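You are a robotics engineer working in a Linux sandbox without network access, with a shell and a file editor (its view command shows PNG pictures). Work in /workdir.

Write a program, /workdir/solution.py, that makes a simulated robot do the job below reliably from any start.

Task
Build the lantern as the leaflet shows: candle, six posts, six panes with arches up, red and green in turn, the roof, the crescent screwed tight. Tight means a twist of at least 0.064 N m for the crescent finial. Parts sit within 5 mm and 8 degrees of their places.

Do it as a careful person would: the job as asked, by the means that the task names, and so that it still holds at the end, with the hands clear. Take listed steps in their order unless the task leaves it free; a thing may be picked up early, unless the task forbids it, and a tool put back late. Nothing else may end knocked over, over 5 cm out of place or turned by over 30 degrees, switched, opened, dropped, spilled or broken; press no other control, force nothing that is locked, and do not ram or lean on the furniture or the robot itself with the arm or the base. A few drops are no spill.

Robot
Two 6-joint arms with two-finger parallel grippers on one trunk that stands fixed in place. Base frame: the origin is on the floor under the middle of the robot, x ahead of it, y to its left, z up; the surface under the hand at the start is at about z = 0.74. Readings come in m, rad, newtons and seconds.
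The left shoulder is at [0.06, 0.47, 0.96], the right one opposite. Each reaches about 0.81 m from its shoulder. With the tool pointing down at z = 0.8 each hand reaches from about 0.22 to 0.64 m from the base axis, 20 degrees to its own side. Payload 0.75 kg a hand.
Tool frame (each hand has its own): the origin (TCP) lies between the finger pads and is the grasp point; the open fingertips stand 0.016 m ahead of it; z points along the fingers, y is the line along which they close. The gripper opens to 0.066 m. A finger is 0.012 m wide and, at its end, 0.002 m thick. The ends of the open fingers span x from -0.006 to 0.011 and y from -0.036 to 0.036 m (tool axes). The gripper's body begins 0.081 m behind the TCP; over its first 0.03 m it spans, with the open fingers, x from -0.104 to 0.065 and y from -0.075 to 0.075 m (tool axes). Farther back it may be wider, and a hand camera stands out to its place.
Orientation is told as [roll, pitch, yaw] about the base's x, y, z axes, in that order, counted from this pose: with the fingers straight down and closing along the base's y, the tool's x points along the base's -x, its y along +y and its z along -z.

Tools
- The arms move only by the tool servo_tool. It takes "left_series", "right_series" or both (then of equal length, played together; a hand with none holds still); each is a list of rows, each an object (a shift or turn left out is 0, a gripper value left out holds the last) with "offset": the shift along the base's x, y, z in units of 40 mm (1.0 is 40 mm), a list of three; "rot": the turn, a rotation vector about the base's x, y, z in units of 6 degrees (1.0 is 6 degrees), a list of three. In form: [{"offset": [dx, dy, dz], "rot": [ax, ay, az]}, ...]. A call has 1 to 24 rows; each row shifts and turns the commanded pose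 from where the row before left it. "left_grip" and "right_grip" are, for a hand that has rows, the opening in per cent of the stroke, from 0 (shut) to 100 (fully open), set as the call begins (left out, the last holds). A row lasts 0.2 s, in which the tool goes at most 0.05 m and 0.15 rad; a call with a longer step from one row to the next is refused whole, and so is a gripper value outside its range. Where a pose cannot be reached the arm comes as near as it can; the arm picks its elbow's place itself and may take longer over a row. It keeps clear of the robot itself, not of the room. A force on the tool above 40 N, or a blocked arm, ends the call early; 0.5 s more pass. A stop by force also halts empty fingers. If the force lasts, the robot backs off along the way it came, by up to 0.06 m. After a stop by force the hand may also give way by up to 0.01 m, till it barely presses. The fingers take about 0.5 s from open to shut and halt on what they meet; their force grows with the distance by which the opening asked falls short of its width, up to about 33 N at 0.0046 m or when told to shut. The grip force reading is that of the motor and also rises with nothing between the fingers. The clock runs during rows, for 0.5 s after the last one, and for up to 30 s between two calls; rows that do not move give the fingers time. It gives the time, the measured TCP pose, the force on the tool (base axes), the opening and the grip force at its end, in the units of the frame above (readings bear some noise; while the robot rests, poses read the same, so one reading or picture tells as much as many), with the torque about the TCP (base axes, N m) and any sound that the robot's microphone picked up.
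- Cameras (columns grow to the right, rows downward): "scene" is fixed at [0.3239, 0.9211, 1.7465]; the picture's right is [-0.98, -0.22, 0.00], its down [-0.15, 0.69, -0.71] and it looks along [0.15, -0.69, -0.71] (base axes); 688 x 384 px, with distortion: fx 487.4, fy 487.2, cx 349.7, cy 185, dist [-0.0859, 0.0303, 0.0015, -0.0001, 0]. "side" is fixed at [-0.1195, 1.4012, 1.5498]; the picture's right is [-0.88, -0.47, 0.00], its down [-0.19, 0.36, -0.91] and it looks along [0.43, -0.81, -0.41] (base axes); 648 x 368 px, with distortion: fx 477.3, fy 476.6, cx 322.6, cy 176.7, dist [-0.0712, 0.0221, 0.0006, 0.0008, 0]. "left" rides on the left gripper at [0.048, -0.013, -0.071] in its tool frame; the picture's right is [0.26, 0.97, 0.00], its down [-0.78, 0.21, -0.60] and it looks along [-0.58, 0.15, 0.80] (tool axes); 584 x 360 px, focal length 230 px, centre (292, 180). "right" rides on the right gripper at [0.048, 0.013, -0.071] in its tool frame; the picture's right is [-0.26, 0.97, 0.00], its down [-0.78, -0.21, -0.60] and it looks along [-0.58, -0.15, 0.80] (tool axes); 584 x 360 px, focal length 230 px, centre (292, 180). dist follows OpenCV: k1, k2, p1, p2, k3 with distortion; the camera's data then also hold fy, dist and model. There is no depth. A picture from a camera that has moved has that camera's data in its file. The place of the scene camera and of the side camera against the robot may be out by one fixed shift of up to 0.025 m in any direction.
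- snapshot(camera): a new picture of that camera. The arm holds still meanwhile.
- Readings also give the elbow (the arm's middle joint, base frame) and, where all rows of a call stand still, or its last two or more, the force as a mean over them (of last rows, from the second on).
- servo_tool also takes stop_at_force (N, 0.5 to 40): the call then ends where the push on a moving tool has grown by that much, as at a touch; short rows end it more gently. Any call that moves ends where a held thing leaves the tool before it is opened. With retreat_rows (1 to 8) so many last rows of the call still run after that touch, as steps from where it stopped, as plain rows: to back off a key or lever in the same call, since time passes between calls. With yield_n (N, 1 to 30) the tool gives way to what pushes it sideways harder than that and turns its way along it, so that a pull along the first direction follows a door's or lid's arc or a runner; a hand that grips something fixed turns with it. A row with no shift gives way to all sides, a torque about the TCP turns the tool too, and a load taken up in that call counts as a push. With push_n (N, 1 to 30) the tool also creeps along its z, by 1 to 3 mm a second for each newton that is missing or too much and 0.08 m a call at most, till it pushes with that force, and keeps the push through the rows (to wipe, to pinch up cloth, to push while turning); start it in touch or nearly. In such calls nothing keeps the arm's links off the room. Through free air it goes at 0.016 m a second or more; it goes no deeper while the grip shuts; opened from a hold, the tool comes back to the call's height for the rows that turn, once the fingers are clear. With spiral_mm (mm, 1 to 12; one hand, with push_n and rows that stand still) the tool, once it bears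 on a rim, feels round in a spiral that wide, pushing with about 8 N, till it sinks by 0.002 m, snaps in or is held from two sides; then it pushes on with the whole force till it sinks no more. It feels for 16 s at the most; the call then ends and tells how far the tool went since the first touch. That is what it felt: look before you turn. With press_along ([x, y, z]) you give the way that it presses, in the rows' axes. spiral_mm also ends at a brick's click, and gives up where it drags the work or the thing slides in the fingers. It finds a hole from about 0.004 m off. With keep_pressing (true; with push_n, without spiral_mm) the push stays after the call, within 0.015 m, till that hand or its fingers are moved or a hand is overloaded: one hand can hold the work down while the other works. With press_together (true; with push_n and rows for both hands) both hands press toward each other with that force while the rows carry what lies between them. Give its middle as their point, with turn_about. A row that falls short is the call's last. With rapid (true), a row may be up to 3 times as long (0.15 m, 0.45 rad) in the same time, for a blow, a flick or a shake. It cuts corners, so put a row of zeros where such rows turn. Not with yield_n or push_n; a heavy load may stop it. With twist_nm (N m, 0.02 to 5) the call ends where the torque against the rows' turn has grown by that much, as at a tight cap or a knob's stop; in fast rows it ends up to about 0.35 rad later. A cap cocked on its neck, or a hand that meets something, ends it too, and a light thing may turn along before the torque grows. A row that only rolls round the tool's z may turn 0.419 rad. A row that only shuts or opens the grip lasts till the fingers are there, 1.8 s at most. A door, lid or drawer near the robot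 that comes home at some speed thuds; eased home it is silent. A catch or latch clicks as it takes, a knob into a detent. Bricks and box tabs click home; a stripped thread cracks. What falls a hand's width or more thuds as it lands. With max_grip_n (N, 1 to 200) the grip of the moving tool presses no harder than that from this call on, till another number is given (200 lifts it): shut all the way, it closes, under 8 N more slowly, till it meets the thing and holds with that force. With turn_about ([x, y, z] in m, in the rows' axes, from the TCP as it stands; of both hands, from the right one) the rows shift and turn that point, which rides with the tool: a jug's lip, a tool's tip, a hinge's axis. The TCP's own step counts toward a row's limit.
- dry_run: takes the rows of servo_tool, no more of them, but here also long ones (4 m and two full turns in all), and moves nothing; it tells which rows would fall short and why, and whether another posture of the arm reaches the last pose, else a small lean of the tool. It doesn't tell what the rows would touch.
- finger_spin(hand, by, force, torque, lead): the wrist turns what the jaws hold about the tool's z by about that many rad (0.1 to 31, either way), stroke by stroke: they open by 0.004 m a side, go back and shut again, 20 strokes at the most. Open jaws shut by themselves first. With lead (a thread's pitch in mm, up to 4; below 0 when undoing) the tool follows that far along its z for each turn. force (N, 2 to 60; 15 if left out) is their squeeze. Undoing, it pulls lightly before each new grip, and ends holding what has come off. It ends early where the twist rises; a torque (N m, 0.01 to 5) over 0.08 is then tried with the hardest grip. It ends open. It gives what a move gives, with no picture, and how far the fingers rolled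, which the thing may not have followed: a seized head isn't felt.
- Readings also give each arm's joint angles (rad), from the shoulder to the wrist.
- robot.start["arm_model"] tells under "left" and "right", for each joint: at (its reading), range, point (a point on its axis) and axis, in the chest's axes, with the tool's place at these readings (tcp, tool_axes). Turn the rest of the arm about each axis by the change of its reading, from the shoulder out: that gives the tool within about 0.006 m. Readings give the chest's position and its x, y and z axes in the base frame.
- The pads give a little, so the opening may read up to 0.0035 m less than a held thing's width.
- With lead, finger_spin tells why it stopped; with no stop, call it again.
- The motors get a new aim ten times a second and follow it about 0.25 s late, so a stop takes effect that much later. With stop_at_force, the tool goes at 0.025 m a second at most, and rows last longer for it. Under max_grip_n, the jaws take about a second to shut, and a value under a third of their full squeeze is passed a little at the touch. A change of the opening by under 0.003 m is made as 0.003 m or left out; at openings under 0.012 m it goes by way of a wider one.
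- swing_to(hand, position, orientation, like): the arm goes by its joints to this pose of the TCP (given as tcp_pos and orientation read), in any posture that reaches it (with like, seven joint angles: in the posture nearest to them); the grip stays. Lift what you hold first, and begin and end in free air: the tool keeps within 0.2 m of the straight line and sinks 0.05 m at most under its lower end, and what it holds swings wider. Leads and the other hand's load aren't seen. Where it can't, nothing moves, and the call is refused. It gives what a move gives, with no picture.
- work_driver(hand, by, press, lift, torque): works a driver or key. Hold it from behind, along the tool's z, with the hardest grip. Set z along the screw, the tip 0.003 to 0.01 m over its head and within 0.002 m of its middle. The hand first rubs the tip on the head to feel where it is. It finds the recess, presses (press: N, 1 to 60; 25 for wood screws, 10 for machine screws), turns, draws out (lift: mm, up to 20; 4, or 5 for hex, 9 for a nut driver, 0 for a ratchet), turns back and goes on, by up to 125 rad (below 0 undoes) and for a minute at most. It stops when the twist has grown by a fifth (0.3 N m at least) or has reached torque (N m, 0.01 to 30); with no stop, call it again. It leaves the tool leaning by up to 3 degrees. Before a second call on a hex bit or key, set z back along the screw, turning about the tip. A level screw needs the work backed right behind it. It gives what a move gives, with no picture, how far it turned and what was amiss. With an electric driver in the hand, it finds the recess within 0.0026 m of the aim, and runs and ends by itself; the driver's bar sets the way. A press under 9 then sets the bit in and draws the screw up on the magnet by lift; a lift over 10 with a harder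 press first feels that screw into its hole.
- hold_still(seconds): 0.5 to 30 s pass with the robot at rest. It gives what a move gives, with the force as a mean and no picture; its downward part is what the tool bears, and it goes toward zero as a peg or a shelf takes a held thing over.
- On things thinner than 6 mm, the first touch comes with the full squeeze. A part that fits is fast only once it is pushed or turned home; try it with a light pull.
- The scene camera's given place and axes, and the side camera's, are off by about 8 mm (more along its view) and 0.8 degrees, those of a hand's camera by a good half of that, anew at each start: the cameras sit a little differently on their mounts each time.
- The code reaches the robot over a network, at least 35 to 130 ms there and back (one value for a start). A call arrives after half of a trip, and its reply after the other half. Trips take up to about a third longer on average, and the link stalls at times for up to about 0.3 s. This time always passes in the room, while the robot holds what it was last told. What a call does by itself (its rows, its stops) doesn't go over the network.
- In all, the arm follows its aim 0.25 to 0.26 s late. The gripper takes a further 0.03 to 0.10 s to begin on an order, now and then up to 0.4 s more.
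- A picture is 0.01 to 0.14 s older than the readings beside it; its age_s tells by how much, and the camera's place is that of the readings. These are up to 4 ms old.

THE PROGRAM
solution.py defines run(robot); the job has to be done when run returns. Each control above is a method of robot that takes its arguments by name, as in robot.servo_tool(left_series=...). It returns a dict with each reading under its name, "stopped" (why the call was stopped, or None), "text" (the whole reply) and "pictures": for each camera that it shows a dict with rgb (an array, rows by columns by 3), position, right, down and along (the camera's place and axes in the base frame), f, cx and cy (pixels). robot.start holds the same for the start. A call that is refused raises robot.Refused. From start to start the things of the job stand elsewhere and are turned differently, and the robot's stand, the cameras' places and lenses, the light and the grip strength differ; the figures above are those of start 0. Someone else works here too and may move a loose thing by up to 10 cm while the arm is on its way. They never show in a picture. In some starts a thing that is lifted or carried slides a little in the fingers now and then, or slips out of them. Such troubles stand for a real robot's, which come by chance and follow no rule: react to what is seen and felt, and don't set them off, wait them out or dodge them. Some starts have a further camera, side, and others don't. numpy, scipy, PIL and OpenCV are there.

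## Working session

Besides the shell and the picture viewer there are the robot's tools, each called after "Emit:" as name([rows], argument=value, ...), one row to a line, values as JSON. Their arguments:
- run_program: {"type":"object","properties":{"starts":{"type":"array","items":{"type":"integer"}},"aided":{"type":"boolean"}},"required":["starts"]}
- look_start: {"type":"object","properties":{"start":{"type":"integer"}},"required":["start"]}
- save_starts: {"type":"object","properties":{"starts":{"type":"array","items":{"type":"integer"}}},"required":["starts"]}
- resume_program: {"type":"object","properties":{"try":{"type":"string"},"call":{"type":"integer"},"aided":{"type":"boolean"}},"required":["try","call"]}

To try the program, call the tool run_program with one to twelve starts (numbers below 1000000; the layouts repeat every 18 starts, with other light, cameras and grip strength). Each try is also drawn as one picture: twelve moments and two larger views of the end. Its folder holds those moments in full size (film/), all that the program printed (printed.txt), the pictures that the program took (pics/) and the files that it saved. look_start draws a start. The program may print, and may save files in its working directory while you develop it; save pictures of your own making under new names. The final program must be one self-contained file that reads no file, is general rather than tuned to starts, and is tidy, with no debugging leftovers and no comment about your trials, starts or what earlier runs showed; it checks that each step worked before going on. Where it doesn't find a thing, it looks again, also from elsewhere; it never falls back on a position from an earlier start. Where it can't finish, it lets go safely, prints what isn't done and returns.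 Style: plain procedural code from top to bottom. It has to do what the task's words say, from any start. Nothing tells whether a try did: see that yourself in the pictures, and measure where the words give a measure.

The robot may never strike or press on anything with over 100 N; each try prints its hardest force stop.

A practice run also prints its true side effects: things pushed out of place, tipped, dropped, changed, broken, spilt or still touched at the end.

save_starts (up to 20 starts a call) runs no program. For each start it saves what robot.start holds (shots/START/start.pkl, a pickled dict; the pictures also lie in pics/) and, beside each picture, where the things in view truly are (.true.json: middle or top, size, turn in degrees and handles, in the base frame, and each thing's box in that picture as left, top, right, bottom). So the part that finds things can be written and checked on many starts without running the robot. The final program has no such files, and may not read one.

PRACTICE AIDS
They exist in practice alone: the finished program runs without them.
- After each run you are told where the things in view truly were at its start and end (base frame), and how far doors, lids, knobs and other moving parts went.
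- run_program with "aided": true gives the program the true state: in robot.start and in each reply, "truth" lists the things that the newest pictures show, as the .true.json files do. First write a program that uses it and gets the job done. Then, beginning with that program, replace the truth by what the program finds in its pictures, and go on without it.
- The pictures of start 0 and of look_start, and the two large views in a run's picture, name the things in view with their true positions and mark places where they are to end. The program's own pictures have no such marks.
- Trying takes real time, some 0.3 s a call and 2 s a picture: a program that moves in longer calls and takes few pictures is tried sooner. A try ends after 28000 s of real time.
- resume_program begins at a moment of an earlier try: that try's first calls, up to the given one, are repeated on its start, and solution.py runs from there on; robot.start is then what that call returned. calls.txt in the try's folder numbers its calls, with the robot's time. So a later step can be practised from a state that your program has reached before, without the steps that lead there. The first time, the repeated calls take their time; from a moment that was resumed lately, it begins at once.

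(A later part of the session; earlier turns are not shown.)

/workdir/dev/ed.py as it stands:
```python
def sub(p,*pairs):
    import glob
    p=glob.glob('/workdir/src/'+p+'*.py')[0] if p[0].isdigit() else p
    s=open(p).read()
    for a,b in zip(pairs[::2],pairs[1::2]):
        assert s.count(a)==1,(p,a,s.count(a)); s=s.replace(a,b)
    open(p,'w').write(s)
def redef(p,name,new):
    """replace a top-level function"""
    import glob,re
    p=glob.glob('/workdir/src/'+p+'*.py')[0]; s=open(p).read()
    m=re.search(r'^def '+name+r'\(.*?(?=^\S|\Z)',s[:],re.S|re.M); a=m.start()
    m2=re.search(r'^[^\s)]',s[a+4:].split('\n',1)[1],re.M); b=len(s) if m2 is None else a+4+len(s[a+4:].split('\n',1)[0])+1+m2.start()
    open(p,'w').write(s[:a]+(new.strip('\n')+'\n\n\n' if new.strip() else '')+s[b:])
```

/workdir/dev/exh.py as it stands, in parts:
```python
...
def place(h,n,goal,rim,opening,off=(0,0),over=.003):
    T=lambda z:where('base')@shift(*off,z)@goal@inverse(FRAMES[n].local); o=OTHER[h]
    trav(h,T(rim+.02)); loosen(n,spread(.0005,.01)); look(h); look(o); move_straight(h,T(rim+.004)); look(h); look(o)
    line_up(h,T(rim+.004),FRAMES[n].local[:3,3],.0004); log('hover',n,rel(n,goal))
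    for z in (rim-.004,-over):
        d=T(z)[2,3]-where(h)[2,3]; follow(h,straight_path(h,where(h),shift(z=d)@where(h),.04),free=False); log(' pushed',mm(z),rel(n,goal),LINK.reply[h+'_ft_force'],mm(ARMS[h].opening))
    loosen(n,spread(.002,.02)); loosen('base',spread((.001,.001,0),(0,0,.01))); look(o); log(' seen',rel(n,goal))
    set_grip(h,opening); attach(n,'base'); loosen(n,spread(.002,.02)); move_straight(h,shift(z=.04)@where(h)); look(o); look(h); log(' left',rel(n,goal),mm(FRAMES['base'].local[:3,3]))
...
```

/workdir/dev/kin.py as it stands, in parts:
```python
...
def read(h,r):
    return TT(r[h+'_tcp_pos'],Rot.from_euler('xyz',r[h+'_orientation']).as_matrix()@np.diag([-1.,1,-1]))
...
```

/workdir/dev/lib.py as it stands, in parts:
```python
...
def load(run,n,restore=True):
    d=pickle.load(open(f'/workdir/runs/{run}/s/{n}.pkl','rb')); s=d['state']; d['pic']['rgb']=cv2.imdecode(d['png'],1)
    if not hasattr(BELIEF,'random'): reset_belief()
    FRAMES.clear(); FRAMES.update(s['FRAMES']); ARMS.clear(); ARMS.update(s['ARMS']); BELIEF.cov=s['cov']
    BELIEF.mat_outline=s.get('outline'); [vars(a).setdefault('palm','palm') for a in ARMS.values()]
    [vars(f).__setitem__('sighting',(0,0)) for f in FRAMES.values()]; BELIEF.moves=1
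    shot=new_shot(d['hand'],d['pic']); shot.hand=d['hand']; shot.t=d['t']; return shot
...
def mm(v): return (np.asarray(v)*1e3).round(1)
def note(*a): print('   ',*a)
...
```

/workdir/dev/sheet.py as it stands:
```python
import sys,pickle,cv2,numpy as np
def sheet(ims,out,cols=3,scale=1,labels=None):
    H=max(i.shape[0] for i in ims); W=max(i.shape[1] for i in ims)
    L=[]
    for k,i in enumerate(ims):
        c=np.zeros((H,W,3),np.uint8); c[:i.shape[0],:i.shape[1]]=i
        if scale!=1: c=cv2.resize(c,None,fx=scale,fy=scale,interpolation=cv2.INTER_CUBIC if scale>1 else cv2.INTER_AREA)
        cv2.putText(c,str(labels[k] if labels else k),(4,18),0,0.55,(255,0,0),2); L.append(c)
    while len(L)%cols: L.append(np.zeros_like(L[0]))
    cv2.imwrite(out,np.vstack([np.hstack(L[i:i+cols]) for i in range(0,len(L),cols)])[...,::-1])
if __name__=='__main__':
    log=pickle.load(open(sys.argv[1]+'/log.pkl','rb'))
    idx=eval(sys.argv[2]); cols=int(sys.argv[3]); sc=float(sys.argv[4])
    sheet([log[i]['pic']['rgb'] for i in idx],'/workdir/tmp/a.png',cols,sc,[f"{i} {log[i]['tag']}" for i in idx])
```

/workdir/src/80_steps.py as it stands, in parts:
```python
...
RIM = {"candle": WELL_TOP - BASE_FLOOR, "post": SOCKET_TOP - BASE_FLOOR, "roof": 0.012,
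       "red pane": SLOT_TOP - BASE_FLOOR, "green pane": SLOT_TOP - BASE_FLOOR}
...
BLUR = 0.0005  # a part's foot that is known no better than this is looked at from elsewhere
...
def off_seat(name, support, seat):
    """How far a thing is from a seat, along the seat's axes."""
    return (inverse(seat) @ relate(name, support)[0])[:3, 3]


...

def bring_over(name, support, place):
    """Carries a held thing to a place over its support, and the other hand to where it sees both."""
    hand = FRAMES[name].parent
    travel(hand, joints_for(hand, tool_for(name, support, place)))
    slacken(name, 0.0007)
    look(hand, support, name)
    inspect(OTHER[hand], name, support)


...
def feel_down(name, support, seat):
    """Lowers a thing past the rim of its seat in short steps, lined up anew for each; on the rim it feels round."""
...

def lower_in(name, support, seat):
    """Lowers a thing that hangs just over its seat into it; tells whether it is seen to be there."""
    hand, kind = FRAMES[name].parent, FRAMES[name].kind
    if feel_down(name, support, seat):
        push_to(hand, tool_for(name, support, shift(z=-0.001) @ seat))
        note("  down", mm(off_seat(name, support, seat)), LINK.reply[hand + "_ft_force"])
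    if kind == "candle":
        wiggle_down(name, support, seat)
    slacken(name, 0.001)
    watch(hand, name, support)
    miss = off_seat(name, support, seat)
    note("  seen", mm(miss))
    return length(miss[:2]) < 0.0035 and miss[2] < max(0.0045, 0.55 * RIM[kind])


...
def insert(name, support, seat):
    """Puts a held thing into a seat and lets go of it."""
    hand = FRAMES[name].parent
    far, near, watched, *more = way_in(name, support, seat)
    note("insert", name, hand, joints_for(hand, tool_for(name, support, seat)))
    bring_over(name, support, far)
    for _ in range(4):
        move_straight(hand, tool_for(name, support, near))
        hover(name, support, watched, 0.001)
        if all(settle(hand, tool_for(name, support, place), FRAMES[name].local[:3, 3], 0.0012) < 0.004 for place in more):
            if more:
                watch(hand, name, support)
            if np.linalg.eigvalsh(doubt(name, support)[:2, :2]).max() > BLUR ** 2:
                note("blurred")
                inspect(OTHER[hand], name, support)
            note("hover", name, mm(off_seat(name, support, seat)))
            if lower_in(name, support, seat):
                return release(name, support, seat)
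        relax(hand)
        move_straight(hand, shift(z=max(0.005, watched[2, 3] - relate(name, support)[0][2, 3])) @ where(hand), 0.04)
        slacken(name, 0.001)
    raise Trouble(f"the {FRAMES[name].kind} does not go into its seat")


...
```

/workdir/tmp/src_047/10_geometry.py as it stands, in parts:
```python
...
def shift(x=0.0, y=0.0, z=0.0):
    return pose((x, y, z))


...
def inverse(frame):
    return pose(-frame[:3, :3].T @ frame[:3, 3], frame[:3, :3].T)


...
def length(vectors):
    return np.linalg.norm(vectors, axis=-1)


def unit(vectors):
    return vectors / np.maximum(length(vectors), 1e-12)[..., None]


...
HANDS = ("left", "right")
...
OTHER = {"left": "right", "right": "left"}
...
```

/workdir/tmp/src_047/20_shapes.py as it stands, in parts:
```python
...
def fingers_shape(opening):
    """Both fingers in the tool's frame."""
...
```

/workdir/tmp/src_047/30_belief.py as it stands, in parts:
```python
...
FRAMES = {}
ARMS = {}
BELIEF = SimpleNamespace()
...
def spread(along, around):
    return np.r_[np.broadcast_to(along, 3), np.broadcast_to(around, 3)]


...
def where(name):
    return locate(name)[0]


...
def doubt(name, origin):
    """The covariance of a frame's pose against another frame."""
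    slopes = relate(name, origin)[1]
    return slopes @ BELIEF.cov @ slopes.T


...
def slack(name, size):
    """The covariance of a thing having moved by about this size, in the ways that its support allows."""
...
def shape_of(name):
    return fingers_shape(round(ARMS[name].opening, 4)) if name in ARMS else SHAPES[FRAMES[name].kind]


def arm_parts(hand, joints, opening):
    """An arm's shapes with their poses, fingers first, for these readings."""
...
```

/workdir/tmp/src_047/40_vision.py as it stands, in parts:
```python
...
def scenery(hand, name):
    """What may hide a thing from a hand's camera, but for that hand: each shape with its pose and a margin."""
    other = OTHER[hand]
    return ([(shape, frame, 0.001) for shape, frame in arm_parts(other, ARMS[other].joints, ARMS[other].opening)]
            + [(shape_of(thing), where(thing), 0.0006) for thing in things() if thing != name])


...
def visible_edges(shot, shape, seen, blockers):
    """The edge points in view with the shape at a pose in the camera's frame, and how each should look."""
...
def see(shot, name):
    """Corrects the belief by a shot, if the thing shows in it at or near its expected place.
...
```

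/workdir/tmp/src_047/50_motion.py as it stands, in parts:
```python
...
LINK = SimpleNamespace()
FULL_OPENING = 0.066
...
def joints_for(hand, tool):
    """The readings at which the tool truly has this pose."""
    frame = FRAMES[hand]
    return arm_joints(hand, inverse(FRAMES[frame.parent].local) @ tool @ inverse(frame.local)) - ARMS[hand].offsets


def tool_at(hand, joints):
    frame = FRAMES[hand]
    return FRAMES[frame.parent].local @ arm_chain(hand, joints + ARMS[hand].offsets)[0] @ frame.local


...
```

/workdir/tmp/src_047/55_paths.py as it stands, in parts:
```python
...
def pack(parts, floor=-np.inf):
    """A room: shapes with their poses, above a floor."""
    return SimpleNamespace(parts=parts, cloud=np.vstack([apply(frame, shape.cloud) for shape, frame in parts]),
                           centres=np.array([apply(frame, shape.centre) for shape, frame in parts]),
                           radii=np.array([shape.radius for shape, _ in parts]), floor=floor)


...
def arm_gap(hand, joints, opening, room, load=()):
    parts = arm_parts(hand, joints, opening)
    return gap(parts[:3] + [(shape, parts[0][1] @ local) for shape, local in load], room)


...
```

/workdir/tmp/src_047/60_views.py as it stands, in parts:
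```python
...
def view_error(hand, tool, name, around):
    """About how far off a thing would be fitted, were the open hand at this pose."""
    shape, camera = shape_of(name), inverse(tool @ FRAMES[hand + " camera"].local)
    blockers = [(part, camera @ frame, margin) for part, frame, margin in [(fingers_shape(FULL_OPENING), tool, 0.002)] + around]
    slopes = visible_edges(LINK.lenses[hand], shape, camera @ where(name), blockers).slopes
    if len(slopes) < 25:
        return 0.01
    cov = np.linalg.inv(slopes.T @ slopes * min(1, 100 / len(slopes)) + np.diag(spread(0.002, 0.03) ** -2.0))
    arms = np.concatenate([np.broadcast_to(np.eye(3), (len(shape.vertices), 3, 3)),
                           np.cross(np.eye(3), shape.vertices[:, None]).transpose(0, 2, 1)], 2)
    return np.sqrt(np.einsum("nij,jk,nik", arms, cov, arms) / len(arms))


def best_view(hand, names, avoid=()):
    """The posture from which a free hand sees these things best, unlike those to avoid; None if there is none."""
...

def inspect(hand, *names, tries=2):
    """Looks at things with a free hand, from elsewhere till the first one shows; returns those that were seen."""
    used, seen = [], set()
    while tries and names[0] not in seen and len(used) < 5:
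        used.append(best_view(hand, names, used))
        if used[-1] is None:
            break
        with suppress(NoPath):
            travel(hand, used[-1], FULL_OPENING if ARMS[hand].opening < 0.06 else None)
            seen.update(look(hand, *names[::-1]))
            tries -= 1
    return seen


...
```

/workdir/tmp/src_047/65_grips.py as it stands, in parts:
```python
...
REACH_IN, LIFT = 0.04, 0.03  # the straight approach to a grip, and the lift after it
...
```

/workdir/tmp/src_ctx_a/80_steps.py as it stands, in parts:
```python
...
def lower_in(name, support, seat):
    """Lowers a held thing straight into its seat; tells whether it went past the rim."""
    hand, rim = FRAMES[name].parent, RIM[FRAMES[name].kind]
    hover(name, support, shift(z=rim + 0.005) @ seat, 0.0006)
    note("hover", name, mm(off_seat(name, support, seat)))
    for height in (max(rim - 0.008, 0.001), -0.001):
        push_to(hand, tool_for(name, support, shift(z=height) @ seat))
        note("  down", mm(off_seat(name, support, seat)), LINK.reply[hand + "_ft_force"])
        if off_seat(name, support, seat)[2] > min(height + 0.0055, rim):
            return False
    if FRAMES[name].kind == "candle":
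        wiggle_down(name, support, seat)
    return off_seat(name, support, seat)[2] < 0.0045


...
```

```bash
cd /workdir; cat > dev/st2.py <<'EOF'
"""st2.py runs : old and new choice of the watching view, on logged states"""
exec(open('/workdir/dev/lib.py').read())
import re
LINK.lenses=pickle.load(open('/workdir/dev/lenses.pkl','rb'))
old_error=view_error
def make(size,gen):
  def view_error(hand, tool, name, around):
    shape, camera = shape_of(name), inverse(tool @ FRAMES[hand + " camera"].local)
    blockers = [(part, camera @ frame, margin) for part, frame, margin in [(fingers_shape(FULL_OPENING), tool, 0.002)] + around]
    slopes = visible_edges(LINK.lenses[hand], shape, camera @ where(name), blockers).slopes
    if len(slopes) < 25:
        return 0.01
    prior = slack(name,size)+np.diag(spread(*gen)**2) if FRAMES[name].parent in HANDS else np.diag(spread(0.002, 0.03) ** 2)
    cov = np.linalg.inv(slopes.T @ slopes * min(1, 100 / len(slopes)) + np.linalg.inv(prior))
    arms = np.concatenate([np.broadcast_to(np.eye(3), (len(shape.vertices), 3, 3)),
                           np.cross(np.eye(3), shape.vertices[:, None]).transpose(0, 2, 1)], 2)
    return np.sqrt(np.einsum("nij,jk,nik", arms, cov, arms) / len(arms))
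  return view_error
V={'old':old_error,'new':make(.003,(.0003,.005))}
rows=[]
for pre in sys.argv[2:]:
  for d in sorted(glob.glob(f'/workdir/runs/{pre}_*')):
    run=d.split('/')[-1]; cur=None
    for l in open(d+'/log.txt'):
        b=l.split('] ',1)[-1].strip()
        if m:=re.match(r'insert (.*?) (left|right) ',b): cur=(m[1],m[2])
        if cur and (m:=re.match(r'shot (\d+) '+cur[1]+' '+cur[0]+' ',b)):
            if cur[0].startswith(sys.argv[1]): rows.append((run,int(m[1]),*cur))
            cur=None
res={k:[] for k in V}
for run,n,name,hand in rows[::3]:
    line=f'{run} {name} {hand}'
    for k,f in V.items():
        shot=load(run,n); BELIEF.random=np.random.default_rng(1); see(shot,'base'); see(shot,name); view_error=f; o=OTHER[hand]; t=time.time()
        j=best_view(o,(name,'base'))
        if j is None: line+=' none'; continue
        cam=tool_at(o,j)@FRAMES[o+' camera'].local; ray=where(name)[:3,3]-cam[:3,3]
        a=abs(unit(ray)@where(hand)[:3,1]); tool=tool_at(o,j)
        e=[V['new'](o,tool,name,scenery(o,name)),old_error(o,tool,'base',scenery(o,'base'))]
        res[k].append((a,length(ray),*np.array(e)*1e3)); line+=f' | {k} a{a:.2f} d{length(ray):.2f} e{e[0]*1e3:.2f} b{e[1]*1e3:.2f} down{-unit(ray)[2]:.2f} t{time.time()-t:.1f}'
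    print(line,flush=True)
for k in res: print(k,np.mean(res[k],0),np.percentile(res[k],10,axis=0),np.percentile(res[k],90,axis=0))
EOF
timeout 550 python3 dev/st2.py post 042 048
```

```text
042_start229 post 3 left | old a0.51 d0.31 e0.98 b1.30 down0.80 t0.8 | new a0.71 d0.26 e0.81 b0.89 down0.57 t0.9
042_start229 post 4 left | old a0.64 d0.38 e1.47 b1.17 down0.58 t0.5 | new a0.79 d0.31 e0.97 b0.87 down0.51 t0.5
042_start229 post 5 right | old a0.22 d0.21 e1.19 b0.78 down0.79 t0.8 | new a0.54 d0.28 e0.82 b1.10 down0.82 t0.8
042_start230 post 0 left | old a0.44 d0.25 e1.11 b0.66 down0.56 t0.6 | new a0.89 d0.25 e0.84 b0.54 down0.40 t0.6
042_start230 post 5 left | old a0.35 d0.28 e1.16 b1.19 down0.74 t0.7 | new a0.82 d0.25 e0.80 b0.82 down0.56 t0.7
042_start231 post 0 left | old a0.59 d0.34 e1.00 b1.20 down0.68 t0.7 | new a0.76 d0.23 e0.83 b0.65 down0.58 t0.7
042_start231 post 4 right | old a0.67 d0.20 e0.72 b1.28 down0.67 t0.9 | new a0.81 d0.24 e0.72 b0.70 down0.59 t0.9
042_start233 post 3 left | old a0.17 d0.26 e2.30 b0.44 down0.68 t0.4 | new a0.17 d0.26 e2.30 b0.44 down0.68 t0.4
042_start233 post 1 left | old a0.45 d0.28 e1.03 b1.09 down0.69 t0.8 | new a0.90 d0.23 e0.74 b0.81 down0.41 t0.8
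042_start233 post 5 left | old a0.53 d0.27 e1.08 b1.03 down0.36 t0.6 | new a0.88 d0.23 e0.74 b0.74 down0.41 t0.6
042_start234 post 1 left | old a0.38 d0.31 e1.15 b1.11 down0.73 t0.9 | new a0.91 d0.24 e0.76 b0.99 down0.35 t0.9
042_start234 post 2 left | old a0.45 d0.31 e1.17 b1.03 down0.58 t0.6 | new a0.80 d0.23 e0.80 b0.75 down0.41 t0.6
042_start235 post 0 left | old a0.44 d0.28 e0.96 b1.13 down0.74 t0.9 | new a0.81 d0.25 e0.82 b0.70 down0.57 t0.8
042_start235 post 5 left | old a0.61 d0.27 e0.88 b0.69 down0.62 t0.5 | new a0.90 d0.26 e0.82 b0.84 down0.37 t0.4
042_start236 post 0 left | old a0.44 d0.36 e1.22 b1.40 down0.72 t0.7 | new a0.86 d0.29 e0.95 b0.79 down0.48 t0.7
042_start236 post 5 left | old a0.83 d0.32 e2.74 b1.53 down0.53 t0.3 | new a0.83 d0.32 e2.74 b1.53 down0.53 t0.3
048_start246 post 3 left | old a0.61 d0.23 e0.80 b0.77 down0.64 t0.9 | new a0.61 d0.23 e0.80 b0.77 down0.64 t0.9
048_start246 post 1 left | old a0.33 d0.28 e1.16 b1.00 down0.74 t1.1 | new a0.83 d0.25 e0.84 b0.79 down0.56 t1.1
048_start246 post 5 left | old a0.82 d0.32 e1.80 b0.74 down0.31 t0.7 | new a0.70 d0.30 e1.02 b0.72 down0.67 t0.6
old [0.498  0.2859 1.2584 1.0285] [0.3094 0.2234 0.8673 0.6814] [0.7023 0.344  1.904  1.32  ]
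new [0.7631 0.2578 1.0065 0.8126] [0.5956 0.2307 0.7413 0.6302] [0.8963 0.3033 1.2751 1.0125]
```

```bash
cd /workdir; (timeout 550 python3 dev/st2.py pane 042 > /tmp/a.txt &  timeout 550 python3 dev/st2.py post 039 046 > /tmp/b.txt; wait); tail -25 /tmp/a.txt; tail -42 /tmp/b.txt
```

```text
042_start229 pane 1 left | old a0.78 d0.27 e0.64 b1.02 down0.61 t0.7 | new a0.70 d0.30 e0.73 b0.70 down0.60 t0.6
042_start229 pane 4 right | old a0.64 d0.23 e0.64 b0.87 down0.68 t0.9 | new a0.64 d0.23 e0.64 b0.87 down0.68 t0.9
042_start229 pane 0 left | old a0.79 d0.27 e0.63 b1.37 down0.61 t0.8 | new a0.70 d0.23 e0.69 b1.02 down0.40 t0.9
042_start230 pane 3 right | old a0.48 d0.18 e0.72 b0.72 down0.55 t1.0 | new a0.79 d0.24 e0.59 b1.12 down0.60 t1.0
042_start230 pane 5 right | old a0.81 d0.27 e0.63 b0.76 down0.59 t0.9 | new a0.81 d0.27 e0.63 b0.76 down0.59 t0.8
042_start231 pane 2 left | old a0.75 d0.26 e0.63 b1.06 down0.64 t0.5 | new a0.72 d0.29 e0.68 b0.88 down0.68 t0.6
042_start231 pane 5 right | old a0.81 d0.29 e0.64 b1.27 down0.58 t0.9 | new a0.64 d0.31 e0.81 b0.75 down0.56 t0.8
042_start233 pane 0 left | old a0.76 d0.26 e0.61 b1.07 down0.64 t0.3 | new a0.76 d0.26 e0.61 b1.07 down0.64 t0.3
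042_start233 pane 4 left | old a0.06 d0.22 e1.59 b0.85 down0.71 t0.6 | new a0.49 d0.24 e0.75 b0.82 down0.77 t0.7
042_start234 pane 1 left | old a0.77 d0.27 e0.65 b0.85 down0.61 t0.6 | new a0.75 d0.30 e0.70 b0.74 down0.61 t0.5
042_start236 pane 3 left | old a0.79 d0.27 e0.63 b1.02 down0.60 t0.6 | new a0.67 d0.30 e0.75 b0.68 down0.60 t0.7
old [0.6769 0.2541 0.7283 0.9893] [0.4798 0.2205 0.6289 0.7623] [0.8103 0.2717 0.721  1.2661]
new [0.6971 0.2708 0.6901 0.8565] [0.6427 0.2343 0.6141 0.6978] [0.7857 0.2997 0.752  1.0731]
039_start198 post 4 left | old a0.76 d0.41 e1.28 b1.36 down0.65 t0.5 | new a0.87 d0.29 e0.88 b0.88 down0.41 t0.5
039_start199 post 3 left | old a0.57 d0.24 e1.00 b0.63 down0.58 t0.7 | new a0.78 d0.26 e0.87 b0.77 down0.57 t0.7
039_start199 post 0 left | old a0.55 d0.32 e1.12 b1.18 down0.75 t0.8 | new a0.73 d0.24 e0.81 b1.19 down0.66 t0.7
039_start199 post 5 left | old a0.83 d0.41 e1.18 b1.15 down0.48 t0.4 | new a0.90 d0.26 e0.87 b0.84 down0.37 t0.4
039_start200 post 0 left | old a0.63 d0.37 e1.19 b1.26 down0.69 t0.8 | new a0.80 d0.24 e0.92 b0.61 down0.53 t0.8
039_start200 post 5 left | old a0.13 d0.30 e1.99 b0.87 down0.60 t0.8 | new a0.71 d0.23 e0.86 b0.76 down0.41 t0.8
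039_start201 post 0 left | old a0.47 d0.34 e1.12 b1.21 down0.80 t0.8 | new a0.76 d0.23 e0.87 b0.65 down0.57 t0.8
039_start201 post 5 left | old a0.69 d0.23 e0.87 b0.76 down0.40 t0.8 | new a0.69 d0.23 e0.87 b0.76 down0.40 t0.8
039_start202 post 0 left | old a0.53 d0.33 e1.19 b0.93 down0.77 t0.7 | new a0.84 d0.23 e0.83 b0.70 down0.37 t0.7
039_start202 post 5 left | old a0.24 d0.37 e1.72 b1.23 down0.66 t0.7 | new a0.82 d0.24 e0.79 b0.81 down0.56 t0.7
039_start203 post 0 left | old a0.47 d0.28 e0.90 b0.93 down0.74 t0.7 | new a0.88 d0.25 e0.81 b0.53 down0.40 t0.7
039_start203 post 5 left | old a0.54 d0.33 e1.15 b1.23 down0.48 t0.7 | new a0.82 d0.25 e0.86 b0.82 down0.56 t0.7
039_start204 post 0 left | old a0.58 d0.34 e1.15 b1.15 down0.69 t0.6 | new a0.72 d0.26 e0.95 b0.71 down0.67 t0.6
039_start204 post 5 left | old a0.27 d0.30 e1.51 b0.89 down0.60 t0.7 | new a0.80 d0.23 e0.79 b0.76 down0.41 t0.7
039_start205 post 0 left | old a0.55 d0.28 e0.87 b0.91 down0.69 t0.7 | new a0.75 d0.23 e0.85 b0.66 down0.57 t0.7
039_start205 post 5 left | old a0.69 d0.23 e0.82 b0.77 down0.41 t0.7 | new a0.69 d0.23 e0.82 b0.77 down0.41 t0.8
039_start206 post 0 left | old a0.94 d0.27 e0.92 b0.65 down0.31 t0.8 | new a0.94 d0.27 e0.92 b0.65 down0.31 t0.7
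039_start206 post 2 left | old a0.46 d0.30 e1.06 b1.19 down0.77 t0.8 | new a0.77 d0.23 e0.80 b0.76 down0.41 t0.8
039_start207 post 0 left | old a0.43 d0.28 e0.97 b1.13 down0.74 t0.8 | new a0.82 d0.24 e0.81 b0.70 down0.56 t0.9
039_start207 post 5 left | old a0.69 d0.28 e1.07 b0.73 down0.62 t0.6 | new a0.78 d0.25 e0.89 b0.60 down0.56 t0.6
039_start208 post 4 left | old a0.32 d0.32 e1.31 b1.30 down0.72 t0.9 | new a0.81 d0.25 e0.81 b0.81 down0.56 t0.9
039_start208 post 2 left | old a0.75 d0.40 e1.33 b1.17 down0.57 t0.6 | new a0.78 d0.24 e0.84 b1.05 down0.56 t0.6
039_start209 post 4 left | old a0.45 d0.27 e1.11 b0.96 down0.54 t0.6 | new a0.90 d0.23 e0.76 b0.91 down0.41 t0.6
039_start209 post 2 left | old a0.91 d0.30 e0.98 b0.66 down0.30 t0.3 | new a0.91 d0.30 e0.98 b0.66 down0.30 t0.3
046_start237 post 1 left | old a0.12 d0.29 e1.90 b1.05 down0.73 t1.1 | new a0.83 d0.26 e0.85 b0.87 down0.43 t1.1
046_start238 post 3 left | old a0.50 d0.32 e1.05 b1.24 down0.84 t0.8 | new a0.74 d0.26 e0.78 b0.96 down0.67 t0.8
046_start238 post 5 left | old a0.62 d0.32 e1.16 b0.95 down0.59 t0.5 | new a0.62 d0.32 e1.16 b0.95 down0.59 t0.5
046_start239 post 0 left | old a0.37 d0.33 e1.23 b0.86 down0.77 t0.6 | new a0.88 d0.25 e0.84 b0.53 down0.40 t0.6
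046_start239 post 5 left | old a0.19 d0.29 e1.60 b0.88 down0.73 t0.7 | new a0.83 d0.24 e0.80 b0.80 down0.56 t0.7
046_start240 post 0 left | old a0.48 d0.27 e0.97 b1.05 down0.74 t0.7 | new a0.79 d0.23 e0.86 b0.67 down0.38 t0.7
046_start240 post 5 left | old a0.39 d0.30 e1.24 b1.15 down0.76 t0.9 | new a0.83 d0.24 e0.78 b0.82 down0.56 t0.8
046_start241 post 0 left | old a0.64 d0.21 e1.33 b0.50 down0.68 t0.7 | new a0.64 d0.21 e1.33 b0.50 down0.68 t0.7
046_start241 post 1 left | old a0.20 d0.28 e1.60 b0.89 down0.73 t1.0 | new a0.82 d0.24 e0.80 b0.81 down0.56 t1.0
046_start242 post 3 left | old a0.50 d0.33 e0.99 b1.19 down0.79 t1.0 | new a0.85 d0.23 e0.73 b0.93 down0.41 t0.9
046_start242 post 4 left | old a0.59 d0.41 e1.27 b1.14 down0.56 t0.6 | new a0.78 d0.25 e0.90 b0.55 down0.55 t0.6
046_start242 post 5 left | old a0.39 d0.33 e1.22 b1.14 down0.69 t0.7 | new a0.91 d0.23 e0.78 b0.54 down0.37 t0.6
046_start243 post 4 left | old a0.59 d0.41 e1.47 b1.28 down0.68 t0.5 | new a0.76 d0.27 e1.00 b0.72 down0.61 t0.5
046_start243 post 2 left | old a0.11 d0.36 e2.32 b0.98 down0.54 t0.6 | new a0.80 d0.23 e0.79 b0.72 down0.41 t0.6
046_start244 post 4 left | old a0.12 d0.27 e1.96 b0.95 down0.54 t0.7 | new a0.72 d0.23 e0.84 b0.92 down0.41 t0.7
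046_start244 post 2 left | old a0.44 d0.34 e1.26 b0.95 down0.61 t0.5 | new a0.44 d0.34 e1.26 b0.95 down0.61 t0.6
old [0.4958 0.3125 1.2505 1.0111] [0.1947 0.2654 0.9041 0.7305] [0.75   0.4005 1.7156 1.2357]
new [0.7903 0.249  0.8704 0.77  ] [0.6947 0.2308 0.7798 0.554 ] [0.8958 0.2713 0.984  0.95  ]
```

```bash
cd /workdir; cat src/55_paths.py; grep -n "REACH_IN =\|LIFT =\|MARGIN =" src/*
```

```text
# ---------------------------------------------------------------- room to move

LOWEST_JOINTS = np.array([-2.9, -1.7, 0.5, -2.4, 0.3, -2.9])
HIGHEST_JOINTS = np.array([2.9, 1.15, 2.7, 2.4, 2.1, 2.9])
LONGEST_REACH = 0.592  # from the shoulder to the wrist
ROOMY = 0.03  # a gap larger than this counts as this
PARKED = {hand: np.array([-0.25 * SIDE[hand], -0.45, 1.75, 0, 1.5, 0]) for hand in HANDS}


def strain(joints):
    """How awkward a posture is: a stretched elbow and a straight wrist make the arm's moves scatter."""
    if (joints < LOWEST_JOINTS).any() or (joints > HIGHEST_JOINTS).any():
        return np.inf
    return (8 * max(0, 1.2 - joints[2]) ** 2 + 4 * max(0, 0.7 - joints[4]) ** 2
            + 0.15 * joints[3] ** 2 + 0.02 * joints[5] ** 2)


def depth_gap(shape, frame, points):
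    """About how near some points come to a shape's solids; below zero inside them."""
    local = apply(inverse(frame), points)
    local = local[length(local - shape.centre) < shape.radius + ROOMY]
    if not len(local):
        return ROOMY
    planes = shape.planes.transpose(1, 0, 2)
    return float((planes[..., :3] @ local.T.astype(np.float32) + planes[..., 3:]).max(0).min())


def pack(parts, floor=-np.inf):
    """A room: shapes with their poses, above a floor."""
    return SimpleNamespace(parts=parts, cloud=np.vstack([apply(frame, shape.cloud) for shape, frame in parts]),
                           centres=np.array([apply(frame, shape.centre) for shape, frame in parts]),
                           radii=np.array([shape.radius for shape, _ in parts]), floor=floor)


def surroundings(hand, ignore=()):
    """All that a hand and its load could run into: the things where they were last seen, the mat and the other arm."""
    other = OTHER[hand]
    parts = [(shape_of(name), where(name)) for name, frame in FRAMES.items() if frame.kind and name not in ignore and not rides_on(name, hand)]
    if other not in ignore:
        parts += arm_parts(other, ARMS[other].joints, ARMS[other].opening)
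    if BELIEF.mat_outline is not None:
        right, left = sorted(sorted(BELIEF.mat_outline, key=lambda corner: corner[0])[2:], key=lambda corner: corner[1])
        parts.append((SHAPES["leaflet"], where("mat") @ shift(*(left + right) / 2) @ spin(Z, heading(left - right) - np.pi / 2)))
    return pack(parts + [(SHAPES["stand"], np.eye(4))], where("mat")[2, 3])


def load_of(bearer):
    """What a hand holds or what stands in a thing: shapes with their poses in its frame."""
    return [(shape_of(name), relate(name, bearer)[0]) for name, frame in FRAMES.items() if frame.kind and rides_on(name, bearer)]


def gap(parts, room):
    """The least gap between some shapes and the room round them."""
    least = ROOMY
    for shape, frame in parts:
        vertices = apply(frame, shape.vertices)
        least = min(least, vertices[:, 2].min() - room.floor)
        near = np.flatnonzero(length(room.centres - apply(frame, shape.centre)) < room.radii + shape.radius + ROOMY)
        if len(near):
            least = min(least, depth_gap(shape, frame, room.cloud), *(depth_gap(*room.parts[index], vertices) for index in near))
    return least


def hand_parts(tool, opening):
    return [(fingers_shape(round(opening, 4)), tool), (SHAPES["palm"], tool)]


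def arm_gap(hand, joints, opening, room, load=()):
    parts = arm_parts(hand, joints, opening)
    return gap(parts[:3] + [(shape, parts[0][1] @ local) for shape, local in load], room)


def ways_out(hand, joints):
    """Postures by which an arm may get away from one: above it, behind it, toward the shoulder and to the sides."""
    tool = tool_at(hand, joints)
    inward = unit((SHOULDER[hand] - tool[:3, 3]) * (1, 1, 0))
    steps = [Z * height for height in (0.03, 0.06, 0.1, 0.14, 0.19, 0.25)] + [-tool[:3, 2] * back for back in (0.05, 0.1, 0.16)]
    steps += [way * far + Z * height for way in (inward, -inward, np.cross(Z, inward), np.cross(inward, Z))
              for far, height in ((0.06, 0.01), (0.12, 0.06), (0.15, 0.2))]
    for step in steps:
        wrist = tool[:3, 3] + step - WRIST_TO_TCP * tool[:3, 2] - SHOULDER[hand]
        excess = max(0, length(wrist[:2]) - np.sqrt(max(0.04, LONGEST_REACH ** 2 - wrist[2] ** 2)))
        yield np.clip(joints_for(hand, pose(step - unit(wrist * (1, 1, 0)) * excess) @ tool), LOWEST_JOINTS, HIGHEST_JOINTS)


def plan_path(hand, goal, opening):
    """The shortest path by some postures that keeps a margin, or near its ends as much as they do; else None.

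    Out of a narrow spot it may at first come closer still.
    """
    room, load, start = surroundings(hand), load_of(hand), ARMS[hand].joints
    ends = [(tool_at(hand, joints)[:3, 3], arm_gap(hand, joints, opening, room, load)) for joints in (start, goal)]

    def is_free(joints, margin, closer):
        leaving, arriving = (there - 0.002 + 0.12 * length(tool_at(hand, joints)[:3, 3] - end) for end, there in ends)
        return arm_gap(hand, joints, opening, room, load) >= min(margin, leaving - closer, arriving)

    @lru_cache(maxsize=None)
    def is_clear(first, second, *demand):
        probes = joint_path(hand, stops[first], stops[second], 0.06, 0.06)[::-1]
        return all(is_free(probe, *demand) for skip in range(5) for probe in probes[skip::5])

    stops = np.array([start, goal, PARKED[hand], *ways_out(hand, start), *ways_out(hand, goal)])
    places = np.array([tool_at(hand, joints)[:3, 3] for joints in stops])
    for demand in [(0.028, 0), (0.018, 0), (0.009, 0)] + [(0.009, 0.003), (0.009, 0.006), (0.009, 0.012)] * int(ends[0][1] < 0.01):
        costs = 0.04 + length(places - places[:, None]) + 0.1 * np.abs(stops - stops[:, None]).max(-1)
        costs[:, [not is_free(joints, *demand) for joints in stops]] = 0
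        while (before := dijkstra(costs, indices=0, return_predecessors=True)[1])[1] >= 0:
            legs = [(before[1], 1)]
            while legs[0][0]:
                legs.insert(0, (before[legs[0][0]], legs[0][0]))
            blocked = next((leg for leg in legs if not is_clear(*leg, *demand)), None)
            if blocked is None:
                speeds = [0.2 if length(places[first] - places[second]) > 0.12 else 0.12 for first, second in legs]
                return [joints for (first, second), speed in zip(legs, speeds)
                        for joints in joint_path(hand, stops[first], stops[second], speed) + [stops[second]]]
            costs[blocked] = 0
    return None


def travel(hand, joints, opening=None):
    """Takes an arm to a posture; an idle arm that is in the way is parked first."""
    arm, other = ARMS[hand], OTHER[hand]
    if np.abs(joints - arm.joints).max() < 0.01 and opening is None:
        return
    widest = max(arm.opening, opening or 0)
    can_yield = not held_by(other) and joints is not PARKED[hand]
    if can_yield and arm_gap(hand, joints, widest, pack(arm_parts(other, ARMS[other].joints, FULL_OPENING)), load_of(hand)) < 0.025:
        park(other)
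    path = plan_path(hand, joints, widest)
    if path is None and can_yield:
        park(other)
        path = plan_path(hand, joints, widest)
    if path is None:
        raise NoPath(f"no free path for the {hand} arm")
    follow(hand, path, 0.6, opening=opening)


def park(hand):
    travel(hand, PARKED[hand])


src/65_grips.py:6:REACH_IN, LIFT = 0.04, 0.03  # the straight approach to a grip, and the lift after it
src/65_grips.py:7:MARGIN = 0.0015  # between the fingers and what stands round a grip
```

```bash
cd /workdir; cat src/85_screw.py; sed -n 140,175p src/63_fallen.py
```

```text
# ---------------------------------------------------------------- screwing the crescent on

PITCH = 0.001
NUT_SEAT = KNOB_TOP + 0.002  # where the pictures show the foot of a nut that is right down
THREAD_TOP = 0.007  # a nut lower than this has the stud in its hole
NEARLY_DOWN = 0.0018
MOON_OPENING = 0.046  # open fingers pass round the moon
STROKE_END = 2.7  # the wrist's angle at the end of a stroke
TIGHT = 0.22  # N m at the wrist's motor: the twist asked for, the joint's friction and the reading's noise, with room to spare


def on_stud(height):
    """The crescent's pose on the roof, turned as it is now, with its nut so high above its seat."""
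    return shift(z=NUT_SEAT + height) @ spin(Z, heading(relate("crescent", "roof")[0][:3, 0]))


def nut_height():
    return relate("crescent", "roof")[0][2, 3] - NUT_SEAT


def screwing_hand():
    """The hand that can come straight down on the lantern's top."""
    tool = where("roof") @ shift(z=STUD_TOP + 0.015) @ SCREW_GRIP.tool
    hand = max(HANDS, key=lambda hand: joints_for(hand, tool)[2])
    if joints_for(hand, tool)[2] < LOWEST_JOINTS[2]:
        raise Trouble("the lantern's top is out of reach")
    return hand


def get_moon(hand):
    """Gets the crescent's moon between a hand's fingers, with the nut's axis along them."""
    moon, nut = ([(grip.cost, grip, None) for grip in GRIPS["crescent"] if grip.width == width] for width in (SCREW_GRIP.width, 2 * NUT_RADIUS))
    if FRAMES["crescent"].parent not in HANDS:
        find("crescent")
        endings = {hand: moon, OTHER[hand]: []}
        if choose_grip("crescent", endings, -MARGIN)[0] == np.inf:  # no grip where it lies leads on to the moon
            set_down("crescent", free_places("crescent", OTHER[hand]) + free_places("crescent", OTHER[hand], TOPPLED))
        pick_up("crescent", endings)
    for _ in range(6):
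        local = FRAMES["crescent"].local
        if FRAMES["crescent"].parent != hand:
            hand_over("crescent", moon)
        elif ARMS[hand].opening < 0.005 and local[2, 2] < -np.cos(0.07) and length(local[:2, 3]) < 0.005:
            return
        else:
            hand_over("crescent", [option for option in nut if any(second_grips("crescent", option[1].tool, option[1].width, moon[:1]))])
    raise Trouble("the crescent does not come straight into the fingers")


def roll(hand, angle):
    """Turns the wrist about the fingers; the other joints keep their commands."""
    arm, count = ARMS[hand], 1 + int(abs(angle) / 0.145)
    step = np.eye(6)[5] * angle / count
    arm.sent = arm.sent + count * step
    servo(hand, [row for _ in range(count) for row in rows_to(hand, arm.aim + step)] + [{}])


def twist(hand):
    """The torque with which the wrist turns clockwise."""
    return np.dot(LINK.reply[hand + "_moment"], -where(hand)[:3, 2])


def leave_moon(hand, height):
    """Opens the fingers on a crescent that sits on the stud."""
    place = on_stud(height)
    set_grip(hand, MOON_OPENING)
    relax(hand)
    put("crescent", "roof", place, spread((0.0003, 0.0003, 0.0007), (0.01, 0.01, 0.08)))
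    loosen("roof", spread((0.001, 0.001, 0.0003), (0.003, 0.003, 0.04)))


def start_thread():
    """Sets the crescent on the stud and gives it its first half turn."""
    hand = screwing_hand()
    get_moon(hand)
    over = on_stud(0.028)
    over = over @ spin(Z, joints_for(hand, tool_for("crescent", "roof", over))[5] - STROKE_END + np.pi)
    ARMS[hand].palm = "turning palm"
    bring_over("crescent", "roof", over)
    for _ in range(5):
        move_straight(hand, tool_for("crescent", "roof", on_stud(0.02)))
        hover("crescent", "roof", on_stud(0.014), 0.0005)
        note("hover", mm(off_seat("crescent", "roof", on_stud(0))))
        for height in (0.007, 0.0):
            push_to(hand, tool_for("crescent", "roof", on_stud(height)))
        slacken("crescent", 0.001)
        watch(hand, "crescent", "roof")
        note("down", mm(off_seat("crescent", "roof", on_stud(0))))
        if nut_height() < THREAD_TOP and length(off_seat("crescent", "roof", on_stud(0))[:2]) < 0.0025:
            break
        relax(hand)
        move_straight(hand, shift(z=0.014) @ where(hand), 0.04)
    else:
        raise Trouble("the crescent does not go onto the stud")
    height = nut_height()
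    roll(hand, np.pi)
    leave_moon(hand, height - PITCH / 2)


def take_moon(hand):
    """Turns an open hand back and closes it on the moon of the crescent on the stud."""
    arm = ARMS[hand]
    grip = min((same @ SCREW_GRIP.tool for same in SAME_LOOK["crescent"]),
               key=lambda grip: wrap(joints_for(hand, where("crescent") @ grip)[5] + STROKE_END - np.pi))
    goal = joints_for(hand, where("crescent") @ grip)
    if length((where("crescent") @ grip - where(hand))[:3, 3]) > 0.008:
        travel(hand, goal, MOON_OPENING)
    else:
        roll(hand, goal[5] - arm.joints[5])
    watch(hand, "crescent", "roof")
    move_straight(hand, where("crescent") @ grip)
    line_up(hand, where("crescent") @ grip, np.zeros(3), 0.0007, 2)
    note("moon", mm(nut_height()), mm(to_step(inverse(grip) @ relate(hand, "crescent")[0])), "roof", roof_turn())
    for _ in range(3):
        set_grip(hand, 0)
        if 0.0007 < arm.opening < 0.004:
            return
        higher = 0.003 if arm.opening > 0.0007 else -0.003
        note("  regrip", mm(arm.opening))
        set_grip(hand, 0.016)
        move_straight(hand, shift(z=higher) @ where(hand))
    set_grip(hand, MOON_OPENING)
    raise Trouble(f"the {hand} hand missed the moon")


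def turn_moon(hand, angle):
    """Turns the crescent clockwise."""
    before = ARMS[hand].joints[5]
    roll(hand, angle)
    turned = ARMS[hand].joints[5] - before
    FRAMES["crescent"].local = FRAMES["crescent"].local @ spin(Z, -turned) @ shift(z=-PITCH * turned / (2 * np.pi))


def roof_turn():
    """How far the roof is turned anticlockwise from its seat."""
    return wrap(heading(relate("roof", "base")[0][:3, 0]), np.pi / 3)


def tighten():
    """Screws the crescent down, half a turn at a time and slowly at the end, till the twist is there."""
    hand = screwing_hand()
    ARMS[hand].palm = "turning palm"
    for _ in range(20):
        take_moon(hand)
        relax(hand)
        push_to(hand, shift(z=-0.004) @ where(hand))
        while ARMS[hand].joints[5] < STROKE_END - 0.05 and twist(hand) < TIGHT:
            step = 0.05 if twist(hand) > TIGHT / 2 else 0.16 if nut_height() < NEARLY_DOWN else 1.1
            turn_moon(hand, min(step, STROKE_END - ARMS[hand].joints[5]))
            note("  turn", ARMS[hand].joints[5], twist(hand), mm(ARMS[hand].opening))
        tight = twist(hand) >= TIGHT
        leave_moon(hand, max(nut_height(), -0.0005))
        if tight:
            watch(hand, "crescent", "roof")
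            note("tight", mm(nut_height()), roof_turn())
            if nut_height() < NEARLY_DOWN:
                return
    raise Trouble("the crescent does not come tight")


def straighten_roof():
    """Tightening drags the roof round on its posts; a far smaller twist turns it back."""
    hand = screwing_hand()
    for _ in range(3):
        look(OTHER[hand], "base", "roof")
        if abs(roof_turn()) < 0.05:
            return
        take_moon(hand)
        relax(hand)
        back, before = roof_turn(), heading(on_stud(0)[:3, 0])
        roll(hand, back)
        note("  back", back, twist(hand))
        FRAMES["roof"].local = FRAMES["roof"].local @ spin(Z, -back)
        leave_moon(hand, nut_height())
        watch(hand, "crescent", "roof")
        note("straightened", roof_turn(), wrap(heading(on_stud(0)[:3, 0]) - before))
        if wrap(heading(on_stud(0)[:3, 0]) - before) > 0.06:
            tighten()


        spot = np.clip((last + 0.1 * (index // 5) * way)[:2], BELIEF.mat_outline.min(0) + 0.04, BELIEF.mat_outline.max(0) - 0.04)
        with suppress(NoPath):
            shots.append(shot_along(unit(0.6 * way - Z), apply(where("mat"), np.r_[spot, 0.01])))
        if index % 5 == 4 and shots:
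            worth, place = detect_fallen(name, shots)
            if worth > (GOOD_FIT + SURE_FIT) / 2:
                side_up = spin(Z, heading(place[2]) if kind in ("post", "candle") else 0)
                put(name, "mat", place @ side_up, np.zeros(6))
                loosen(name, spread(0.0015, 0.0015 / shape_of(name).radius), pose(shape_of(name).centre))
                note("found", name, mm(apply(where(name), shape_of(name).centre)), where(name)[:3, 2])
                return
    raise Missing(f"the {kind} is nowhere to be seen")


def find(name):
    """Takes a close look at a thing that should stand still; if it is not there, searches for it."""
    for size in (0.001, 0.006, None, None):
        loose = name
        while FRAMES[loose].parent not in ("mat", None):
            loose = FRAMES[loose].parent
        if size is not None and FRAMES[loose].parent is not None:
            slacken(name, size)
        elif loose in SUPPORTS:
            search(loose)
        else:
            search_part(loose)
        seen = inspect(nearer_hand(name), name, *with_support(name)[:-1])
        if name in seen:
            return
        if loose in seen and size != 0.001:
            attach(name, None)
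    raise Trouble(f"the {FRAMES[name].kind} cannot be seen well")
```

```bash
cd /workdir; cat > /tmp/p.py <<'EOF'
exec(open('/workdir/dev/ed.py').read())
sub('60','''    cov = np.linalg.inv(slopes.T @ slopes * min(1, 100 / len(slopes)) + np.diag(spread(0.002, 0.03) ** -2.0))
''','''    held = FRAMES[name].parent in HANDS  # then it can only have slid or swung between the pads
    prior = slack(name, 0.003) + np.diag(spread(0.0003, 0.005) ** 2) if held else np.diag(spread(0.002, 0.03) ** 2)
    cov = np.linalg.inv(slopes.T @ slopes * min(1, 100 / len(slopes)) + np.linalg.inv(prior))
''',
'''def inspect(hand, *names, tries=2):
    """Looks at things with a free hand, from elsewhere till the first one shows; returns those that were seen."""
    used, seen = [], set()
''','''def inspect(hand, *names, avoid=()):
    """Looks at things with a free hand, from elsewhere till the first one shows; returns those that were seen."""
    used, seen, tries = list(avoid), set(), 2
''')
sub('80','''def bring_over(name, support, place):''','''def is_blurred(name, support):
    return np.linalg.eigvalsh(doubt(name, support)[:2, :2]).max() > BLUR ** 2


def look_anew(name, support):
    """Has the free hand look at a held thing and its support from another place."""
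    hand = OTHER[FRAMES[name].parent]
    note("anew", is_blurred(name, support))
    inspect(hand, name, support, avoid=[ARMS[hand].joints])


def bring_over(name, support, place):''',
'''def lower_in(name, support, seat):''','''def is_down(name, support, seat):
    """Whether a held thing is far enough into its seat to be let go."""
    miss = off_seat(name, support, seat)
    note("  seen", mm(miss), mm(np.sqrt(np.linalg.eigvalsh(doubt(name, support)[:2, :2]).max())))
    return length(miss[:2]) < 0.0035 and miss[2] < max(0.0045, 0.55 * RIM[FRAMES[name].kind])


def lower_in(name, support, seat):''',
'''    miss = off_seat(name, support, seat)
    note("  seen", mm(miss))
    return length(miss[:2]) < 0.0035 and miss[2] < max(0.0045, 0.55 * RIM[kind])
''','''    if not is_down(name, support, seat) or is_blurred(name, support):
        look_anew(name, support)
    return is_down(name, support, seat)
''',
'''    hand, kind = FRAMES[name].parent, FRAMES[name].kind
    if feel_down(name, support, seat):''','''    hand = FRAMES[name].parent
    if feel_down(name, support, seat):''',
'''    if kind == "candle":
        wiggle_down''','''    if FRAMES[name].kind == "candle":
        wiggle_down''',
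'''            if np.linalg.eigvalsh(doubt(name, support)[:2, :2]).max() > BLUR ** 2:
                note("blurred")
                inspect(OTHER[hand], name, support)
''','''            if is_blurred(name, support):
                look_anew(name, support)
''')
EOF
python3 /tmp/p.py; grep -n "tries=" src/*
cat > dev/st3.py <<'EOF'
"""st3.py kind runs : gap between the watcher and the holder once that has gone down"""
exec(open('/workdir/dev/lib.py').read())
import re
LINK.lenses=pickle.load(open('/workdir/dev/lenses.pkl','rb'))
rows=[]
for pre in sys.argv[2:]:
  for d in sorted(glob.glob(f'/workdir/runs/{pre}_*')):
    run=d.split('/')[-1]; cur=None
    for l in open(d+'/log.txt'):
        b=l.split('] ',1)[-1].strip()
        if m:=re.match(r'insert (.*?) (left|right) ',b): cur=(m[1],m[2])
        if cur and (m:=re.match(r'shot (\d+) '+cur[1]+' '+cur[0]+' ',b)):
            if cur[0].startswith(tuple(sys.argv[1].split(','))): rows.append((run,int(m[1]),*cur))
            cur=None
G=[]
for run,n,name,hand in rows:
    shot=load(run,n); BELIEF.random=np.random.default_rng(1); see(shot,'base'); see(shot,name); o=OTHER[hand]
    j=best_view(o,(name,'base'))
    if j is None: print(run,name,'none'); continue
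    j2=best_view(o,(name,'base'),[j]); g=[]
    for jj in (j,j2):
        if jj is None: g+= [np.nan,np.nan]; continue
        dz=RIM[FRAMES[name].kind]+.018
        low=joints_for(hand,shift(z=-dz)@where(hand)); back=joints_for(hand,shift(z=-dz)@where(hand)@shift(z=-REACH_IN))
        cam=tool_at(o,jj)@FRAMES[o+' camera'].local
        g+=[min(arm_gap(o,jj,FULL_OPENING,pack(arm_parts(hand,q,.02))) for q in (low,back))*1e3, abs(unit(where(name)[:3,3]-cam[:3,3])@where(hand)[:3,1])]
    G.append(g)
    if not min(g[0],g[2])>18: print(run,name,hand,np.round(g,2),flush=True)
G=np.array(G); print(len(G),np.nanmean(G,0),np.nanmin(G,0),np.isnan(G).sum(0))
EOF
(timeout 570 python3 dev/st3.py post 039 042 046 > /tmp/a.txt & timeout 570 python3 dev/st3.py pane,candle,roof 039 042 046 > /tmp/b.txt; wait); cat /tmp/a.txt /tmp/b.txt
```

```text
src/50_motion.py:166:def line_up(hand, goal, tip, tolerance, tries=4):
039_start198 post 3 left [30.    0.89 12.94  0.78]
039_start199 post 0 left [11.55  0.73 25.32  0.72]
039_start199 post 1 left [30.    0.83 15.11  0.68]
039_start202 post 5 left [28.59  0.82 13.54  0.76]
039_start205 post 4 left [30.    0.73 14.68  0.77]
039_start205 post 5 left [26.13  0.69 10.89  0.76]
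039_start206 post 1 left [22.37  0.83 14.01  0.75]
039_start207 post 1 left [26.41  0.82  7.43  0.75]
039_start208 post 4 left [30.    0.81  8.78  0.75]
039_start208 post 5 left [30.    0.8   7.9   0.75]
039_start209 post 0 left [17.51  0.85 30.    0.87]
042_start229 post 1 left [30.    0.75 16.54  0.76]
042_start231 post 1 left [28.44  0.82 13.96  0.76]
042_start231 post 4 right [22.5   0.81 16.76  0.68]
042_start231 post 2 left [29.19  0.81 10.31  0.76]
046_start237 post 1 left [30.    0.83 13.52  0.77]
046_start239 post 4 left [25.9   0.83 14.77  0.75]
046_start239 post 5 left [30.    0.83 14.11  0.76]
046_start240 post 5 left [30.    0.83 17.12  0.78]
046_start241 post 1 left [30.    0.82 12.57  0.75]
046_start242 post 1 left [22.09  0.83 10.93  0.76]
046_start242 post 2 left [25.04  0.83  9.54  0.76]
046_start244 post 4 left [30.    0.72 15.2   0.76]
169 [28.2188  0.7771 25.828   0.751 ] [11.5481  0.0542  7.4339  0.1084] [0 0 1 1]
039_start198 pane 5 right [13.21  0.8  30.    0.68]
039_start199 pane 4 left [30.    0.9  10.22  0.74]
039_start202 pane 3 right [30.    0.78 15.69  0.82]
039_start202 pane 5 right [17.44  0.64 30.    0.68]
039_start208 pane 1 right [16.36  0.64 30.    0.69]
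042_start229 candle left [30.    0.73 17.87  0.55]
042_start229 pane 5 right [16.28  0.67 30.    0.77]
042_start229 pane 0 left [29.55  0.7  11.27  0.76]
042_start231 pane 4 right [30.    0.93 14.88  0.6 ]
046_start243 roof left [30.    0.81 17.51  0.73]
046_start244 roof left [30.    0.84 15.59  0.58]
195 [28.5807  0.723  28.2834  0.7183] [13.2103  0.0612 10.2239  0.0963] [0 0 3 3]
```

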